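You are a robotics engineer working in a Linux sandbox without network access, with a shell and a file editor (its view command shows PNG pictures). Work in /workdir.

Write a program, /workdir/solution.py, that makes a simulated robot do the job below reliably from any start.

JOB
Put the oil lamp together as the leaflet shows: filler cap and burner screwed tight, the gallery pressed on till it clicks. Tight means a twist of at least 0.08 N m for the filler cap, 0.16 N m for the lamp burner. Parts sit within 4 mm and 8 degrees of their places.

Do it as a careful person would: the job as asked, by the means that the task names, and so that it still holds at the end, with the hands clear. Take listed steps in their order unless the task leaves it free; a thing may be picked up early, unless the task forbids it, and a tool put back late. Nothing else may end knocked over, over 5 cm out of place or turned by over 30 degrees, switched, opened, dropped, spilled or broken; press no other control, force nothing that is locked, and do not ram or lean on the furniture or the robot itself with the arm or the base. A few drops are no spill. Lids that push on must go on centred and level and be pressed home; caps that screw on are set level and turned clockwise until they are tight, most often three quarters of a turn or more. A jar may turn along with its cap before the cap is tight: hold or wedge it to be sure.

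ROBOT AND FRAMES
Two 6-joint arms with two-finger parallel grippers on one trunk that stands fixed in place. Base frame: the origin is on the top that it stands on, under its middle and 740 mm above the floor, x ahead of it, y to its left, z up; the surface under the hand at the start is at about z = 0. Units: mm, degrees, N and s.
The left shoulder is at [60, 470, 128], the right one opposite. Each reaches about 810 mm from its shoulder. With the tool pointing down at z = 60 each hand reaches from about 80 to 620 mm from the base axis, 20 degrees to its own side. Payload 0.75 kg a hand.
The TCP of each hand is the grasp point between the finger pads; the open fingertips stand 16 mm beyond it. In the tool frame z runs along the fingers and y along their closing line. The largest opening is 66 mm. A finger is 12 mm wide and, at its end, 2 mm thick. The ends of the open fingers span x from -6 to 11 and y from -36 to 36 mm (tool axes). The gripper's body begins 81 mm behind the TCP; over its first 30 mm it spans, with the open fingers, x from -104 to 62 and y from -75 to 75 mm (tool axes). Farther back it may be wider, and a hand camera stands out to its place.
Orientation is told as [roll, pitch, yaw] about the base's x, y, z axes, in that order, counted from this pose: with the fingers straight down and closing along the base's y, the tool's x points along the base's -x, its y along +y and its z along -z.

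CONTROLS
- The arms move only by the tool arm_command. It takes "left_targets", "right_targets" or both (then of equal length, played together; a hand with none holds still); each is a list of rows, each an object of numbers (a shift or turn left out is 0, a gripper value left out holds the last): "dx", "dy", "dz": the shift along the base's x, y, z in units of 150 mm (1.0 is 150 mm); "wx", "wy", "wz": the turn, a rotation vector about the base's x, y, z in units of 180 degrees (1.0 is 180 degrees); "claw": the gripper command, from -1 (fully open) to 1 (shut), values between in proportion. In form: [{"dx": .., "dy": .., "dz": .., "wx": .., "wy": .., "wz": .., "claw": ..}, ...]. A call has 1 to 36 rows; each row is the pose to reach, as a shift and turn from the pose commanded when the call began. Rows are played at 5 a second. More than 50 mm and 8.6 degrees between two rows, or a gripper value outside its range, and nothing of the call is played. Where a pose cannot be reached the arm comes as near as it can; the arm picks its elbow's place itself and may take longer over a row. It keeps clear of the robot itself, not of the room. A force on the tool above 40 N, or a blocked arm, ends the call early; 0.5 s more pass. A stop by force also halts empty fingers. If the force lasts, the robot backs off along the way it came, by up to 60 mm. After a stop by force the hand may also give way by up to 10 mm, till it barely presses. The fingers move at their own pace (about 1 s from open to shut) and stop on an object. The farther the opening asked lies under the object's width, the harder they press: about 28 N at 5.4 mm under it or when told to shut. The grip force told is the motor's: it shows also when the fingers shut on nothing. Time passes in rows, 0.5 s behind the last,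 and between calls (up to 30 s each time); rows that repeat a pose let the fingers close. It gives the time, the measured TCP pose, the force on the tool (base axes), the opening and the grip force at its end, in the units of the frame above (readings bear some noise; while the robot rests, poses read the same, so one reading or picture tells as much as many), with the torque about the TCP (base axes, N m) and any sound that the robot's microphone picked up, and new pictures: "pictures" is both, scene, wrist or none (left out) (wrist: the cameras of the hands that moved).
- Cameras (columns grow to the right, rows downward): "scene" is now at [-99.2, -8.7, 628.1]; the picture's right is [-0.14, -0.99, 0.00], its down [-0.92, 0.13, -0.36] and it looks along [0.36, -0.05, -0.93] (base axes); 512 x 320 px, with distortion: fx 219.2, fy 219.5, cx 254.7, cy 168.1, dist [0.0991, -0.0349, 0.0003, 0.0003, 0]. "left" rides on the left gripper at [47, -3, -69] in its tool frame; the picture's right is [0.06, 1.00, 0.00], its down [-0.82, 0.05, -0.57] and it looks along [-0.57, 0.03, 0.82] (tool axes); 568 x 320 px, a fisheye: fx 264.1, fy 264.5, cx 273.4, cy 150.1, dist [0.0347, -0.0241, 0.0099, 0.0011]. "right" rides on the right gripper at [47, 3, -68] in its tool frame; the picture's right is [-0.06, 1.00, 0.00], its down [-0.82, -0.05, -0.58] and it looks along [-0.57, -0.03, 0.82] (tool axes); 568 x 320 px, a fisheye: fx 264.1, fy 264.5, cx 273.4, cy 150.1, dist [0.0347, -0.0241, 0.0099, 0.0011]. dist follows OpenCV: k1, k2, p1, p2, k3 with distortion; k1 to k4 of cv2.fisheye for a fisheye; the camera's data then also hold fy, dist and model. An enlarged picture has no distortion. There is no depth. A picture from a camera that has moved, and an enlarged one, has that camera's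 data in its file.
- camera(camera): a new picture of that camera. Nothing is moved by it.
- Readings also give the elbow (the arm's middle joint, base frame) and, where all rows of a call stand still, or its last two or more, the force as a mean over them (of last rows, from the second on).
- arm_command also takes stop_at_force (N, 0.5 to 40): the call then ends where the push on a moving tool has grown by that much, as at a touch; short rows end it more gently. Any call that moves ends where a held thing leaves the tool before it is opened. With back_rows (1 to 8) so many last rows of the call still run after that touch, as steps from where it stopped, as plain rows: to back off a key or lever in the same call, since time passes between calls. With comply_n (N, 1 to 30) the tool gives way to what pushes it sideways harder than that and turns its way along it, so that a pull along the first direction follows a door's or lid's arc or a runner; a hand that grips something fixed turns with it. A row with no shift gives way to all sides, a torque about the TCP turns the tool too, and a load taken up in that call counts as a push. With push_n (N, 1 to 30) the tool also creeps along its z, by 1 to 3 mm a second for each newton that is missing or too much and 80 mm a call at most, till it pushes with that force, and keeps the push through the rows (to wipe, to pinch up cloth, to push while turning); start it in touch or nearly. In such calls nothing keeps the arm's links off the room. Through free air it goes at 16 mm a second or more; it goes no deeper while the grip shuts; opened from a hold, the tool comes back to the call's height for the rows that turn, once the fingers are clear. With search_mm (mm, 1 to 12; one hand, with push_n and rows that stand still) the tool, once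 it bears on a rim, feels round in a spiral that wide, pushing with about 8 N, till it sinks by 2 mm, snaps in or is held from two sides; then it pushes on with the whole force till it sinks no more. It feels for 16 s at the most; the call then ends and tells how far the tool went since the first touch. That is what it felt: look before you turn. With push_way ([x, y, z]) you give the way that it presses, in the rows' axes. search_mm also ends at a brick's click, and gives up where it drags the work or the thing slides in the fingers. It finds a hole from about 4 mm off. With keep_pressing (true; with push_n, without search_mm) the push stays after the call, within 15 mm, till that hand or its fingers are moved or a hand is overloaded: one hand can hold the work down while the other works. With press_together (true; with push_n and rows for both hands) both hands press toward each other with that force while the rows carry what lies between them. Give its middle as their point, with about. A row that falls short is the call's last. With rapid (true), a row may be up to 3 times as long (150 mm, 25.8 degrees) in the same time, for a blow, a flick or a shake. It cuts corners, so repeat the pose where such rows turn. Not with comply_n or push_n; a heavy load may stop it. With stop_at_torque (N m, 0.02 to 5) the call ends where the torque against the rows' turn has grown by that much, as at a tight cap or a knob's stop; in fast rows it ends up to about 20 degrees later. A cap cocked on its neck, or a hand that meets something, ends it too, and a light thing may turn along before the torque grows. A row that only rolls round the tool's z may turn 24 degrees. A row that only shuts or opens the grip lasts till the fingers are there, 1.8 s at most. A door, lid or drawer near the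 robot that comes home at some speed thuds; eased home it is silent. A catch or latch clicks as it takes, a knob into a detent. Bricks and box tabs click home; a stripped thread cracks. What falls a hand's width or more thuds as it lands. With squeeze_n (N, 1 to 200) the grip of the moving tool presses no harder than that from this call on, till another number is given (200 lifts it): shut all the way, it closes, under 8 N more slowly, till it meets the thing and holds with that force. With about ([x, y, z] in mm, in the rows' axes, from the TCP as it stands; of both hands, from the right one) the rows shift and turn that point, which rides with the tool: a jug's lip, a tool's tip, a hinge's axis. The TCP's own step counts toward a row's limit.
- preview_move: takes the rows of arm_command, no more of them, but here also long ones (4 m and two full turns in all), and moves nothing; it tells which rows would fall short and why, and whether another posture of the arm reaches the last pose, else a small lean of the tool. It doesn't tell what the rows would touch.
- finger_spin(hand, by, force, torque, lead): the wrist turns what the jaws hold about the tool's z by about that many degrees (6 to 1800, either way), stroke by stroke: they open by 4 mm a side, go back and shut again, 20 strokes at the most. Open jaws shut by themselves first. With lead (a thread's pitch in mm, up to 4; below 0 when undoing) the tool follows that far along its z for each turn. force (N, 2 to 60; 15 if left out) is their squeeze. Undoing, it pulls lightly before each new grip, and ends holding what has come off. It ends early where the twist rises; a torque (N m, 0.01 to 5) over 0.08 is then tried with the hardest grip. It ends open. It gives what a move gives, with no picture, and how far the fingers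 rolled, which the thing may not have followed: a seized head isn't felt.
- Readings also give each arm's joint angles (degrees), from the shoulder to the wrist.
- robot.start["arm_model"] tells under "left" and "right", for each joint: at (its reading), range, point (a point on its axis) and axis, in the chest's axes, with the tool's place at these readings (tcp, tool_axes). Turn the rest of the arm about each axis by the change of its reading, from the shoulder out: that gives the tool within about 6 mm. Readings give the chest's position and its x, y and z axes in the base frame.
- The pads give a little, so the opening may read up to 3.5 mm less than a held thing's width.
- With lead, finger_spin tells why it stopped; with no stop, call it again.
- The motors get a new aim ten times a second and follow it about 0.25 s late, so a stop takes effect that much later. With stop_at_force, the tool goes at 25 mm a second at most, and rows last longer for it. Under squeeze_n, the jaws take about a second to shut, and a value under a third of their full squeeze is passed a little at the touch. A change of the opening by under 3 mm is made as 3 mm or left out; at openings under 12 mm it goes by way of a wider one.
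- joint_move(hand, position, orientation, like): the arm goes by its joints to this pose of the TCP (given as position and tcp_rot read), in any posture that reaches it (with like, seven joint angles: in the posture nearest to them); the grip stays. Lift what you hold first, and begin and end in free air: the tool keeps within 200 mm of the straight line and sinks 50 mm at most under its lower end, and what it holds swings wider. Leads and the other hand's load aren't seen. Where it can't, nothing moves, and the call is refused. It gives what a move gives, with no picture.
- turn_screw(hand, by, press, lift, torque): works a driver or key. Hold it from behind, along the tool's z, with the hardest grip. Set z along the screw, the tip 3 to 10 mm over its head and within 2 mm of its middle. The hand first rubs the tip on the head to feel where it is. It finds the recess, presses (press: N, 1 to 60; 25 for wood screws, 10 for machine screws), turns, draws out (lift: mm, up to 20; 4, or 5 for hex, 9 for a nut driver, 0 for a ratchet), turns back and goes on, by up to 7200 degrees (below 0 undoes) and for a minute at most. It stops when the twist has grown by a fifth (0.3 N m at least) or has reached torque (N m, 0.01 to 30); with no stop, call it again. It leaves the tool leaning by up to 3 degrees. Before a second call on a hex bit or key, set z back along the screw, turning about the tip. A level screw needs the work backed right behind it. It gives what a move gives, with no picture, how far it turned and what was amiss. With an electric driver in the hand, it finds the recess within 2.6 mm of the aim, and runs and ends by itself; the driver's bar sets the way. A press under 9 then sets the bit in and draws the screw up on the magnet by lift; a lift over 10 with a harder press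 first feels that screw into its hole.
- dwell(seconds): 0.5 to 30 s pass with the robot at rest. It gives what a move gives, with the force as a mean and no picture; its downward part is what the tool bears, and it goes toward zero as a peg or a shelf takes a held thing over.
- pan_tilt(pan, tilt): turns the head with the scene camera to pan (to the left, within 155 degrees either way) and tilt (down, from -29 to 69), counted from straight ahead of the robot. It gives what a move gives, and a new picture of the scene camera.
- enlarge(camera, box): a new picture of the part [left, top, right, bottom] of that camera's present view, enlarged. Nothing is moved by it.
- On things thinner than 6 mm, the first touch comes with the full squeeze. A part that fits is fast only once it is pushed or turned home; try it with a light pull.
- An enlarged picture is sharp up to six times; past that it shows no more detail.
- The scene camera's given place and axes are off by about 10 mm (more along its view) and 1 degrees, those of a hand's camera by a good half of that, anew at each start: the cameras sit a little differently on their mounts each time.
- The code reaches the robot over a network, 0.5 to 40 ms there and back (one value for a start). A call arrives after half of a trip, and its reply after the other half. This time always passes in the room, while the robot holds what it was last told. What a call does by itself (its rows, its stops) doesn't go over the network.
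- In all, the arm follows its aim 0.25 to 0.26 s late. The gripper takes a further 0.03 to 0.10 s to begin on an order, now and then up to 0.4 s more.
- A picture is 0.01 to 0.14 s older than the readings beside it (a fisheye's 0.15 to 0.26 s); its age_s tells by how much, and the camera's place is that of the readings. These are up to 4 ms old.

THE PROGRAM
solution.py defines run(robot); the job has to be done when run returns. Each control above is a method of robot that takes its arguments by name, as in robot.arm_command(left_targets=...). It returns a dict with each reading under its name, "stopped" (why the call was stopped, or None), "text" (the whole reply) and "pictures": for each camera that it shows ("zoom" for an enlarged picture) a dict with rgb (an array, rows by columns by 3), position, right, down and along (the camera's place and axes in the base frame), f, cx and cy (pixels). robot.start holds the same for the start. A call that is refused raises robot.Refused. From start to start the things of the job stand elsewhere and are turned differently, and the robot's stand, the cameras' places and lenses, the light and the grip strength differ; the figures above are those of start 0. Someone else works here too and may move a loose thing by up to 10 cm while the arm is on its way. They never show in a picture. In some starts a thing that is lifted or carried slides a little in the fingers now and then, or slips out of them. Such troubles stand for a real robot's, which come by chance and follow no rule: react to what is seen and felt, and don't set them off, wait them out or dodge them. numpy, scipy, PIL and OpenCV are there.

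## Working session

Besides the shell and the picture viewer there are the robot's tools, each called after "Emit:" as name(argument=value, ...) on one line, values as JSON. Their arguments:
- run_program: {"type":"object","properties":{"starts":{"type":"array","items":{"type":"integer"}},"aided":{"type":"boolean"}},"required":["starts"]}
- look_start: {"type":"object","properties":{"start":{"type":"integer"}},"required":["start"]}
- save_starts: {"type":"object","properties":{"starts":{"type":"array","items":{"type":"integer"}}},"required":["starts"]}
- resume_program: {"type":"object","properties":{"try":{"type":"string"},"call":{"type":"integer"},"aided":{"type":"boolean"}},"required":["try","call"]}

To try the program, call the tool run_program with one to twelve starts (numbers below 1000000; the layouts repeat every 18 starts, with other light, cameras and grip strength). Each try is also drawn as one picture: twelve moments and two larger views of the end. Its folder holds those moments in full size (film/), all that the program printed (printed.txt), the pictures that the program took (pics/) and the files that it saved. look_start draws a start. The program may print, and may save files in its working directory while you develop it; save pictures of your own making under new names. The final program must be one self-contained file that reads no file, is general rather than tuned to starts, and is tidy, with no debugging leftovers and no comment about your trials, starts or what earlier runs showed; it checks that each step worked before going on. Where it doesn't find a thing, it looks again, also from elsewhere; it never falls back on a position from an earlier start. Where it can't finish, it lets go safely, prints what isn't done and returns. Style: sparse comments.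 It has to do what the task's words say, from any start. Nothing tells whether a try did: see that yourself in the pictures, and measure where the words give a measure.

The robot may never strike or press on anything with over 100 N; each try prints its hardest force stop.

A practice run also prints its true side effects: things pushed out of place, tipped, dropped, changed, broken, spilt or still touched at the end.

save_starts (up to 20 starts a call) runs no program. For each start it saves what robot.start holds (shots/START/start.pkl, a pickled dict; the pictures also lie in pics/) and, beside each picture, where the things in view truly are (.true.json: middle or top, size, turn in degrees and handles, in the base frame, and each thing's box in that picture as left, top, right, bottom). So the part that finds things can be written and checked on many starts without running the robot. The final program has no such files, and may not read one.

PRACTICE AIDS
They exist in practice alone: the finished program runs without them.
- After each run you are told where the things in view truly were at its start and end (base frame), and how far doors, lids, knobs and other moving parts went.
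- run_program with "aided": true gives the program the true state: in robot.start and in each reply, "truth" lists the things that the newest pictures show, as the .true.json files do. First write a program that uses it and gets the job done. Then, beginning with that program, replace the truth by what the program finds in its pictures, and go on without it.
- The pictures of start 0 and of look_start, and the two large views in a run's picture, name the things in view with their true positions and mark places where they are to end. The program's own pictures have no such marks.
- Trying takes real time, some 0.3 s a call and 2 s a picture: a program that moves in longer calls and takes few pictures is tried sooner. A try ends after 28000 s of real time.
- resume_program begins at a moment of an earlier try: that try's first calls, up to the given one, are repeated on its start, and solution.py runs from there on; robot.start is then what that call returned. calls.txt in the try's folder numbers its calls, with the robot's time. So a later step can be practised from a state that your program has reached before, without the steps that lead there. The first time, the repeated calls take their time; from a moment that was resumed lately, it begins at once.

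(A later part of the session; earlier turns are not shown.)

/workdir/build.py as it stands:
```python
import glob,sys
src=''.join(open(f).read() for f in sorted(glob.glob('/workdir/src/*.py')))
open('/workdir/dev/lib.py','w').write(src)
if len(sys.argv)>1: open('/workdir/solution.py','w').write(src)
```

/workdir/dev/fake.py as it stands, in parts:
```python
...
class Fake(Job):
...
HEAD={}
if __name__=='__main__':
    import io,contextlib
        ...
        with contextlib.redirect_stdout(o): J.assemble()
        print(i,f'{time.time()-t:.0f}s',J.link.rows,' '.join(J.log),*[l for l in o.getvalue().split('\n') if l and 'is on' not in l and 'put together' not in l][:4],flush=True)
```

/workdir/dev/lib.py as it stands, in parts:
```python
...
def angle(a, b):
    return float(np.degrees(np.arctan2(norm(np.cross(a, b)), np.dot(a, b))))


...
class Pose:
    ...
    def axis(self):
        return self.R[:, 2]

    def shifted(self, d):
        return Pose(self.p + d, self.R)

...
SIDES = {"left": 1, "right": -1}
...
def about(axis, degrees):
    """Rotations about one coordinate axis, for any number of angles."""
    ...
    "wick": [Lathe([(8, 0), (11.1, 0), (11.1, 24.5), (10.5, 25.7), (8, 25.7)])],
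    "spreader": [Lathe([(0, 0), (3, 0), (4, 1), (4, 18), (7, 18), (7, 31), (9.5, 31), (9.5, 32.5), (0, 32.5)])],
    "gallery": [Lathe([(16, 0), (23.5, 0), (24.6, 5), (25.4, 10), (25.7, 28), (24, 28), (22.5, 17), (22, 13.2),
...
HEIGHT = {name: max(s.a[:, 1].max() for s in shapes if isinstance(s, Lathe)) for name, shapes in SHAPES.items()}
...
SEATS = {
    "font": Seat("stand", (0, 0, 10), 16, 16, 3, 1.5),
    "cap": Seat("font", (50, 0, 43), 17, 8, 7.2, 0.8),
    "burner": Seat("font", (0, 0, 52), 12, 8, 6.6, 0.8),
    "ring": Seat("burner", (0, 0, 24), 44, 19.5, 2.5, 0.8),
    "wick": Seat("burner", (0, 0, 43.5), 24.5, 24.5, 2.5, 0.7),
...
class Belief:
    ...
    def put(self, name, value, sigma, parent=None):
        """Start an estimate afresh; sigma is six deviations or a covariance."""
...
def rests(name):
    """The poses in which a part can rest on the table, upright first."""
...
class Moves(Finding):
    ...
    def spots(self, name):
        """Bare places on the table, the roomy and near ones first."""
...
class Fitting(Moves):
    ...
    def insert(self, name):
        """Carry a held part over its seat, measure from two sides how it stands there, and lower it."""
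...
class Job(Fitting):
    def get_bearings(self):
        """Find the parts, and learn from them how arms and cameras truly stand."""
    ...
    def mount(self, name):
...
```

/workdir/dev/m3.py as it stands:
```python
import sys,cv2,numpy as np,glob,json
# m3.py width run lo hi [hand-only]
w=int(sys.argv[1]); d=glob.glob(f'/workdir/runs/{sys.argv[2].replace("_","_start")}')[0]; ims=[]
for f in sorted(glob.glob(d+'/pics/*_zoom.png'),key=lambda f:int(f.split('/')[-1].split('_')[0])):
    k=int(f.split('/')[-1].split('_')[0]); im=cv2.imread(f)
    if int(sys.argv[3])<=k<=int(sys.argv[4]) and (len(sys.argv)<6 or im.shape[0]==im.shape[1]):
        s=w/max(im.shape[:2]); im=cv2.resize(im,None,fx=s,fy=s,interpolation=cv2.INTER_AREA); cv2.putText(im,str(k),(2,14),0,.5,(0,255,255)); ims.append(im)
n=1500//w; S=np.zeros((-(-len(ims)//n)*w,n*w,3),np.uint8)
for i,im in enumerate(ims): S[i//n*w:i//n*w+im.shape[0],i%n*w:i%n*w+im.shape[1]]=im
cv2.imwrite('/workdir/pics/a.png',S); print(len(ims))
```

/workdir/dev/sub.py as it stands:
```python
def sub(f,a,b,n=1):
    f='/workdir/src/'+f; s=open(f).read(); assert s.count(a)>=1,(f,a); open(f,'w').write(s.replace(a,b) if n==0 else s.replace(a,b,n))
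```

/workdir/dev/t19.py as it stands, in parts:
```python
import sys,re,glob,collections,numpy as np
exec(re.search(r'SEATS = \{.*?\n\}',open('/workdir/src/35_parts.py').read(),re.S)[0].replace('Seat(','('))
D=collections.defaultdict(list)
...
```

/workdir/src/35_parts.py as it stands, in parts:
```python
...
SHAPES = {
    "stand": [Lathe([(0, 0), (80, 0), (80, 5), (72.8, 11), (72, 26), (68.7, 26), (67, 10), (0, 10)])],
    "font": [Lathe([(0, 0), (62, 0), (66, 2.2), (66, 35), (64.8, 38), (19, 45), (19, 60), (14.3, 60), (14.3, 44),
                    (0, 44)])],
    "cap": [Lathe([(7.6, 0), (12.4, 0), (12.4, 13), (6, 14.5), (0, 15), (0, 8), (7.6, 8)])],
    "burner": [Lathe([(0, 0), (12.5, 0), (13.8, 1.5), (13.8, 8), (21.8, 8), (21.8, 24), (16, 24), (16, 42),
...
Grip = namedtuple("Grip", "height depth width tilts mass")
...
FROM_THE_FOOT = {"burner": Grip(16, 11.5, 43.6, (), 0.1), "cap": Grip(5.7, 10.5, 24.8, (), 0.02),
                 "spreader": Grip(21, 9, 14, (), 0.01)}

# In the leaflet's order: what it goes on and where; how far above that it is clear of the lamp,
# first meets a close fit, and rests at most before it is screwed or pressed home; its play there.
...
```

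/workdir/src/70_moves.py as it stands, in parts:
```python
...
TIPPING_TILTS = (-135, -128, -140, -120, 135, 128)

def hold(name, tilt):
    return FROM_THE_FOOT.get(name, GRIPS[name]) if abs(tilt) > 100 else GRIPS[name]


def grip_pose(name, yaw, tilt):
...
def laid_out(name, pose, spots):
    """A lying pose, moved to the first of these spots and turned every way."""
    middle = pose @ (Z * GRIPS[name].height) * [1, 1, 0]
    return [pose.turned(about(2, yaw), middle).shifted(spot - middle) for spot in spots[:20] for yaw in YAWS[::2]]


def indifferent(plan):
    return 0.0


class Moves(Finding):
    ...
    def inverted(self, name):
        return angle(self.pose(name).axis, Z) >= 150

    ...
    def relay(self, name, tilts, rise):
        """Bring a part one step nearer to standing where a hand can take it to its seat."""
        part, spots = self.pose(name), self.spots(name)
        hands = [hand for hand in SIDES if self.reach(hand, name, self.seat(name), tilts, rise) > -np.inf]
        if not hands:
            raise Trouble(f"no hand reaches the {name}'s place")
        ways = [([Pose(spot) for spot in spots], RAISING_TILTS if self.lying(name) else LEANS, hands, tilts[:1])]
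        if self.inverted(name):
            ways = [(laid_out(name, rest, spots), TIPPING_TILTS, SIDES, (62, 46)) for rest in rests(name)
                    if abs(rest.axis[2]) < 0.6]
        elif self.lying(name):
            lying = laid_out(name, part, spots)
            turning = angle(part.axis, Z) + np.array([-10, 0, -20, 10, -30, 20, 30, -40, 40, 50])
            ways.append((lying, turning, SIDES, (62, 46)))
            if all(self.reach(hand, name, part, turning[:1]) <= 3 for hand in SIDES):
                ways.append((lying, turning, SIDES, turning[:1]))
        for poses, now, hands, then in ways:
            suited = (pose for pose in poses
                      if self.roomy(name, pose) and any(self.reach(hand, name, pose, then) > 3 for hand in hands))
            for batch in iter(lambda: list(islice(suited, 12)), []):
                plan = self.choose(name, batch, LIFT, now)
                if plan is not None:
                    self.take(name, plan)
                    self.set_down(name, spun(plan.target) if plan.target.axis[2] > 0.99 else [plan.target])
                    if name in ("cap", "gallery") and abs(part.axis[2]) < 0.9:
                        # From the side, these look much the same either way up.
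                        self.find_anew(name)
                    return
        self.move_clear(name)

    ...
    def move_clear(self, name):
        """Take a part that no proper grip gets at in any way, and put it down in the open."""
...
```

View /workdir/pics/a.png

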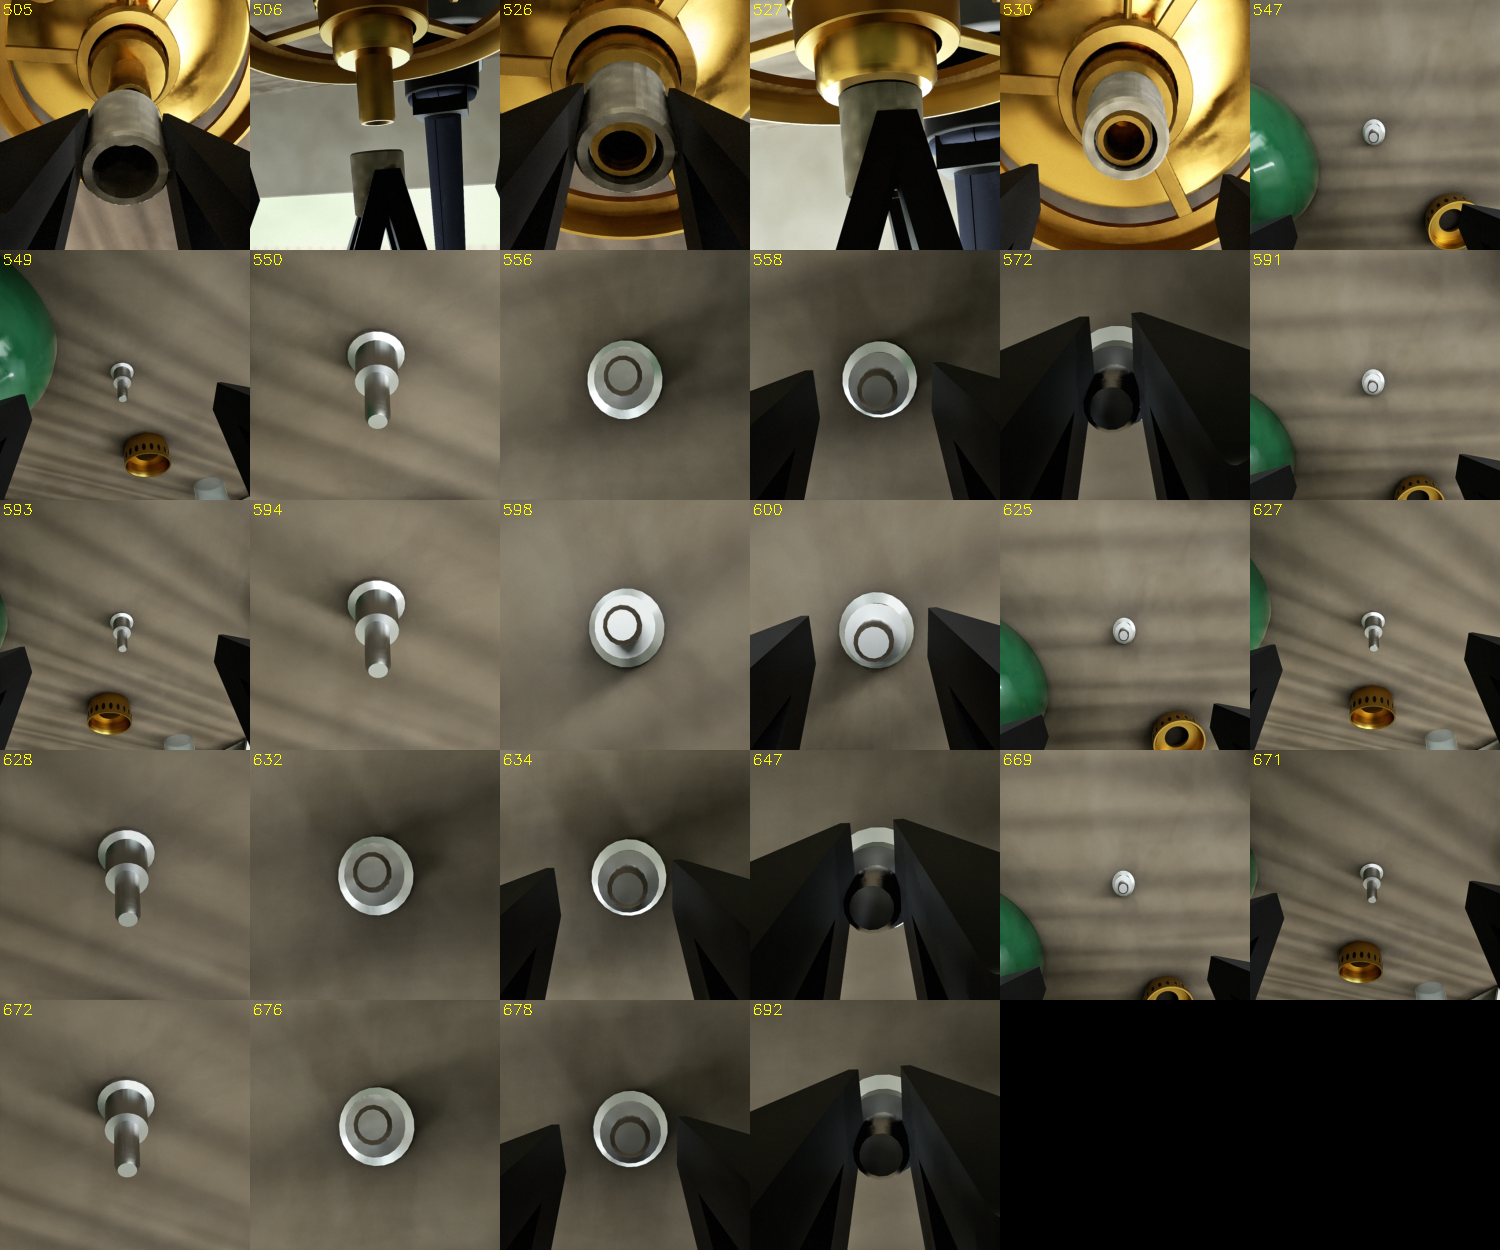

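```bash
cd /workdir
cat > dev/t29.py <<'E'
from fake import *
import io,contextlib
def case(i,xy,name='spreader'):
    J=Fake(i,np.random.default_rng(i),True)
    with contextlib.redirect_stdout(io.StringIO()): J.get_bearings()
    B=J.belief
    for n in SEATS:
        if n==name: break
        B.put(n,Pose(SEATS[n].at),[.3]*6,SEATS[n].on)
    if xy is None: xy=J.spots(name)[i%5][:2]
    B.put(name,Pose(np.r_[xy,HEIGHT[name]],about(0,180)),[1]*6); J.log=[]; o=io.StringIO(); t=time.time()
    try:
        with contextlib.redirect_stdout(o): J.mount(name)
    except Trouble as e: J.log.append(str(e))
    print(i,xy,f'{time.time()-t:.0f}s',' '.join(J.log)[:150],flush=True)
if __name__=='__main__':
    print([(round(angle(r.axis,Z)),r.p.round(1)) for r in rests('spreader')])
    case(15,(265,-175))
    for i in range(0,18,2): case(i,None)
E
cd dev && timeout 500 python3 t29.py; sed -n '/def clearance/,/^    def [a-z]*(/p' ../src/50_room.py; sed -n '/def creep/,/^    def [a-z]*(/p;/def approach/,/^$/p' ../src/60_hands.py
```

```text
[(0, array([0., 0., 0.])), (80, array([0. , 0. , 3.8])), (180, array([ 0. ,  0. , 32.5]))]
15 (265, -175) 331s CLEAR CLEAR CLEAR CLEAR CLEAR CLEAR CLEAR CLEAR CLEAR CLEAR CLEAR CLEAR CLEAR CLEAR CLEAR CLEAR CLEAR CLEAR CLEAR CLEAR CLEAR CLEAR CLEAR CLEAR CLEAR 
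    def clearance(self, hand, q, opening, carried=(), skip=(), tips=True, alone=False):
        """The least clearance of an arm at each set of joint readings; if alone, with the other one parked."""
        q = np.atleast_2d(q)
        valid = slack(q) > 0
        out = np.full(len(q), -99.0)
        if not valid.any():
            return out
        centres, radii = self.balls(hand, q[valid], opening, carried)
        d = self.distance(centres, list(skip) + [name for name, _ in carried])
        d = np.where(d < 60, d - radii + (0 if tips else 6 * (radii < 4.1)), 60).min(1)
        other = self.belief.arms[OTHER[hand]]
        rest = parking(other.name)
        posture = self.belief.joints(other.name, rest.p, rest.R) if alone else other.q
        places, sizes = self.balls(other.name, posture, other.opening)
        solid = np.c_[places[0], sizes + 10]
        reach, sizes = centres[:, :-4], radii[:-4]
        body = (body_distance(reach) - sizes).min(1)
        if body.min() < 70:
            read, widths = self.balls(hand, q[valid], opening, true=False)
            d = np.minimum.reduce([d, body + 6, (body_distance(read) - widths)[:, :-4].min(1)])
        low, high = reach.min((0, 1)) - 70, reach.max((0, 1)) + 70
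        for ball in solid[((solid[:, :3] + solid[:, 3:] > low) & (solid[:, :3] - solid[:, 3:] < high)).all(1)]:
            d = np.minimum(d, (np.linalg.norm(reach - ball[:3], axis=2) - sizes).min(1) - ball[3])
        upper = np.linalg.norm(reach[:, :-5, None] - centres[:, None, -3:], axis=3).min(2)
        out[valid] = np.minimum(d, (upper - sizes[:-5]).min(1) - 35)
        return out

    def routes(self, hand, start, goal, level, high):
    def creep(self, hand, goal, line, point=(0, 0, 0), push=5.0):
        """Feed the tool along a line in small steps, steering a point of it. Returns how far it stayed short."""
        arm, stalled, before, forces = self.arms[hand], 0, np.inf, []
        while True:
            tool = self.pose(hand)
            miss = goal @ point - tool @ point
            ahead = miss @ line
            force = -arm.reading("wrist_force") @ line
            if before - ahead > 0.4:
                stalled, forces = 0, forces + [force]
            else:
                stalled += 9 if force > np.median(forces) + push else 1
            if ahead < 0.8 or stalled >= 18 or force > np.median(forces) + push + 10:
                return ahead
            gain = 0.4 if stalled else 1.0
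            turn = 0.4 * gain * tool.offset_to(goal)[3:].clip(-1, 1)
            shift = 0.6 * gain * (miss - ahead * line).clip(-2, 2) + line * (2.0 if ahead > 3 else 1.5)
            if arm.send([np.r_[shift - np.cross(np.radians(turn), tool.R @ point), turn]]):
                raise Trouble(f"the {hand} hand met something")
            before = ahead

    def approach(self, hand, goal, line, run_up, **options):
    def approach(self, hand, goal, line, run_up, **options):
        """Come up to a pose along a line, with the play of the joints taken up first."""
        start = goal.shifted(-line * run_up)
        sideways = unit(np.cross(Z, start.p - self.arms[hand].shoulder))
        arm = self.arms[hand]
        first = start.shifted(sideways * 4 - line * 10)
        path = np.vstack([self.straight(hand, first), self.straight(hand, start.shifted(sideways), first)])
        self.play(hand, arm.paced(path, 6), **options)
```

```bash
cd /workdir && python3 - <<'E'
import sys; sys.path.insert(0,'dev')
from sub import sub
sub('35_parts.py','''                 "spreader": Grip(21, 9, 14, (), 0.01)}
''','''                 "spreader": Grip(21, 9, 14, (), 0.01)}
BY_THE_STEM = Grip(11, 8, 8, (180, -170, 170), 0.01)
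''')
sub('70_moves.py','''def hold(name, tilt):
''','''def hold(name, tilt):
    if name == "spreader" and abs(tilt) > 150:
        return BY_THE_STEM
''')
sub('70_moves.py','''def indifferent(plan):
''','''def toppling(name):
    """A pose on the table from which a part that stood on its head falls on its side."""
    pose = Pose(R=about(1, 118))
    return pose.shifted(-Z * min((pose @ np.c_[s.a[:, 0], 0 * s.a[:, 0], s.a[:, 1]])[:, 2].min() for s in SHAPES[name]))


def indifferent(plan):
''')
sub('70_moves.py','''        if self.inverted(name):
            ways = [(laid_out(name, rest, spots), TIPPING_TILTS''','''        topple = self.inverted(name) and name == "spreader"
        if topple:
            ways = [(laid_out(name, toppling(name), spots), BY_THE_STEM.tilts, SIDES, (80, 62))]
        elif self.inverted(name):
            ways = [(laid_out(name, rest, spots), TIPPING_TILTS''')
sub('70_moves.py','''                    if name in ("cap", "gallery") and abs(part.axis[2]) < 0.9:
                        # From the side, these look much the same either way up.
''','''                    # From the side, cap and gallery look much the same either way up.
                    if topple or (name in ("cap", "gallery") and abs(part.axis[2]) < 0.9):
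''')
E
python3 build.py; sed -n '/^class Lathe/,/def edges/p' src/30_vision.py; sed -n '/^def rests/,/^$/p' src/*.py; cat > dev/t30.py <<'E'
from t29 import *
name=sys.argv[1]
class Stop(Exception): pass
def once(s,n):
    s.log.append('CLEAR')
    if s.log.count('CLEAR')>1: raise Stop
    Job.move_clear(s,n)
Fake.move_clear=once
for i in map(int,sys.argv[2:]):
    try: case(i,None,name)
    except Stop: print(i,name,'stuck',flush=True)
E
cd dev; export OMP_NUM_THREADS=1; (timeout 400 python3 t30.py spreader 15 0 2 4 6 8 10 12 14 16 > /tmp/a1 2>&1 & (for n in cap wick gallery; do echo $n; timeout 130 python3 t30.py $n 0 5 9 15; done > /tmp/a2 2>&1); wait); cat /tmp/a1 /tmp/a2
```

```text
class Lathe:
    """A solid of revolution, from its (radius, height) profile."""

    def __init__(self, profile, at=(0, 0, 0), glass=False):
        self.a = np.array(profile, float)
        self.b = np.roll(self.a, -1, 0)
        along = unit(self.b - self.a)
        self.n = np.c_[along[:, 1], -along[:, 0]]
        self.crease = (self.n * np.roll(self.n, 1, 0)).sum(1) < 0.82
        self.at, self.glass = np.array(at, float), glass

    def edges(self, eye, step):
def rests(name):
    """The poses in which a part can rest on the table, upright first."""
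    profile = np.vstack([shape.a for shape in SHAPES[name]])
    rim = cv2.convexHull(np.vstack([profile, profile * [-1, 1]]).astype(np.float32))[:, 0].astype(float)
    poses = [Pose()]
    for a, b in zip(rim, np.roll(rim, -1, 0)):
        out = unit([b[1] - a[1], a[0] - b[0]])
        tilt = np.degrees(np.arctan2(out[0], -out[1]))
        balance = (np.array([0, 0.45 * HEIGHT[name]]) - a) @ unit(b - a)
        if out[0] > -1e-6 and 45 < abs(tilt) < 150 and norm(b - a) > 10 and -2 < balance < norm(b - a) + 2:
            poses.append(Pose(Z * (out @ a), about(1, abs(tilt))))
    return poses + [Pose(Z * HEIGHT[name], about(1, 180))] * (name != "burner")

15 [ 240. -180.] 1s spr:R170 spr:R54
0 [ 390. -180.] 1s spr:R170 spr:R54
2 [ 90. 270.] 1s spr:L170 spr:L54
4 [330. 210.] 1s spr:L170 spr:L54
6 [510. -90.] 3s spr:R170 spr:L50
8 [ 300. -240.] 1s spr:R170 spr:R54
10 [ 510. -240.] 2s spr:R170 spr:R54
12 [150. -60.] 3s spr:R170 spr:L54
14 [420. 240.] 1s spr:L170 spr:L54
16 [ 390. -240.] 2s spr:R170 spr:R54
cap
0 [390. -90.] 3s cap:R135 cap:L58 cap:L0x4e49
5 [300. 120.] 3s cap:L135 cap:L50 cap:R0x4e86
9 [150. 150.] 0s no hand reaches the cap's place
15 [  90. -150.] 3s cap:R135 cap:R58 cap:R0x5e93
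wick
0 [ 240. -180.] 2s wic:R135 wic:R54
5 [480. -60.] 2s wic:R128 wic:R54
9 [ 240. -150.] 1s wic:R135 wic:R54
15 [330. -30.] 2s wic:R128 wic:L54
gallery
0 [ 270. -180.] 1s gal:R135 gal:R54+r0
5 [ 510. -120.] 1s gal:R135 gal:L50+r0
9 [210.  60.] 1s gal:L135 gal:L54+l12
15 [ 390. -120.] 2s gal:R135 gal:R54+r0
```

```bash
cd /workdir
python3 dev/m3.py 187 055_3015 245 480 h; grep -n "truth\|def " dev/harness.py | sed -n 1,60p | cut -c1-170 | tail -22
```

```text
25
7:    def __init__(s,robot,n=0):
9:        s.r=robot; s.start=robot.start; s.Refused=robot.Refused; s.n=n; s.truth={}; s.note(robot.start); s.f=open('calls.log','w'); s.last=robot.start
10:    def note(s,r):
11:        for t in r.get('truth') or []: s.truth[t['name'].split()[-1]]=t
12:    def __getattr__(s,name):
13:        def call(**k):
18:            extra=[l for l in r['text'].split('\n') if not l.startswith(('stops so far','left_','right_','left joints','right joints','chest','head pan','time:','pictu
26:def play(s,path,*a,**k):
31:def overlay(B,v,names,shares):
38:def make(Base):
41:    def observe(s,v,names=None,**k):
50:    def from_truth(s,head=102):
51:        T=s.link.robot.truth
57:    def say(s,h,tag=''):
59:    def true(s,*names):
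60:        r=s.link.call('camera',camera='scene'); T=s.link.robot.truth
64:            print('   truth',n,t['centre'],'yaw',t['yaw'],'tilt',t['tilt'],t['foot_top_z'],est)
65:    def checkpoint(s,name):
67:        pickle.dump((s.__dict__,spy.n,spy.truth),open(f'ck_{name}.pkl','wb')); s.link.robot=spy; print('CHECKPOINT',name,'call',spy.n,'time',s.link.state['time'])
69:    def resume(c,robot,path):
70:        s=c.__new__(c); d,n,T=pickle.load(open('/workdir/runs/'+path,'rb')); s.__dict__.update(d); s.link.robot=Spy(robot,n); s.link.robot.truth={**T,**s.link.robot.tr
```

```bash
cd /workdir && cmp solution.py keep/sol_052.py && echo same && wc solution.py && ls src dev keep
```

```text
same
  2554  15746 128318 solution.py
dev:
__pycache__
an1.py
an10.py
an11.py
an12.py
an13.py
an2.py
an3.py
an4.py
an5.py
an6.py
an7.py
an8.py
an9.py
base.py
c1.py
c2.py
c3.py
d6.py
d7.py
det0.py
det1.py
det2.py
det3.py
det4.py
det5.py
drop.py
drop2.py
drop3.py
f1.py
f2.py
f3.py
fake.py
fakeall.sh
fing_0left.npz
fing_0right.npz
fing_10left.npz
fing_10right.npz
fitlib.py
go.py
harness.py
heads.py
lay.py
lib.py
log.py
m2.py
m3.py
mont.py
off.py
par.sh
prof.py
pv.py
pv2.py
pv3.py
pv4.py
steps.py
sub.py
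synth.py
t1.py
t10.py
t11.py
t12.py
t13.py
t14.py
t15.py
t16.py
t17.py
t18.py
t19.py
t20.py
t21.py
t22.py
t23.py
t24.py
t25.py
t26.py
t27.py
t28.py
t29.py
t30.py
t9.py
undo.py

keep:
sol_046.py
sol_052.py
src_047
wrapper.py

src:
10_geom.py
20_arm.py
30_vision.py
35_parts.py
40_belief.py
45_scan.py
50_room.py
55_search.py
60_hands.py
65_find.py
70_moves.py
75_fit.py
80_job.py
```

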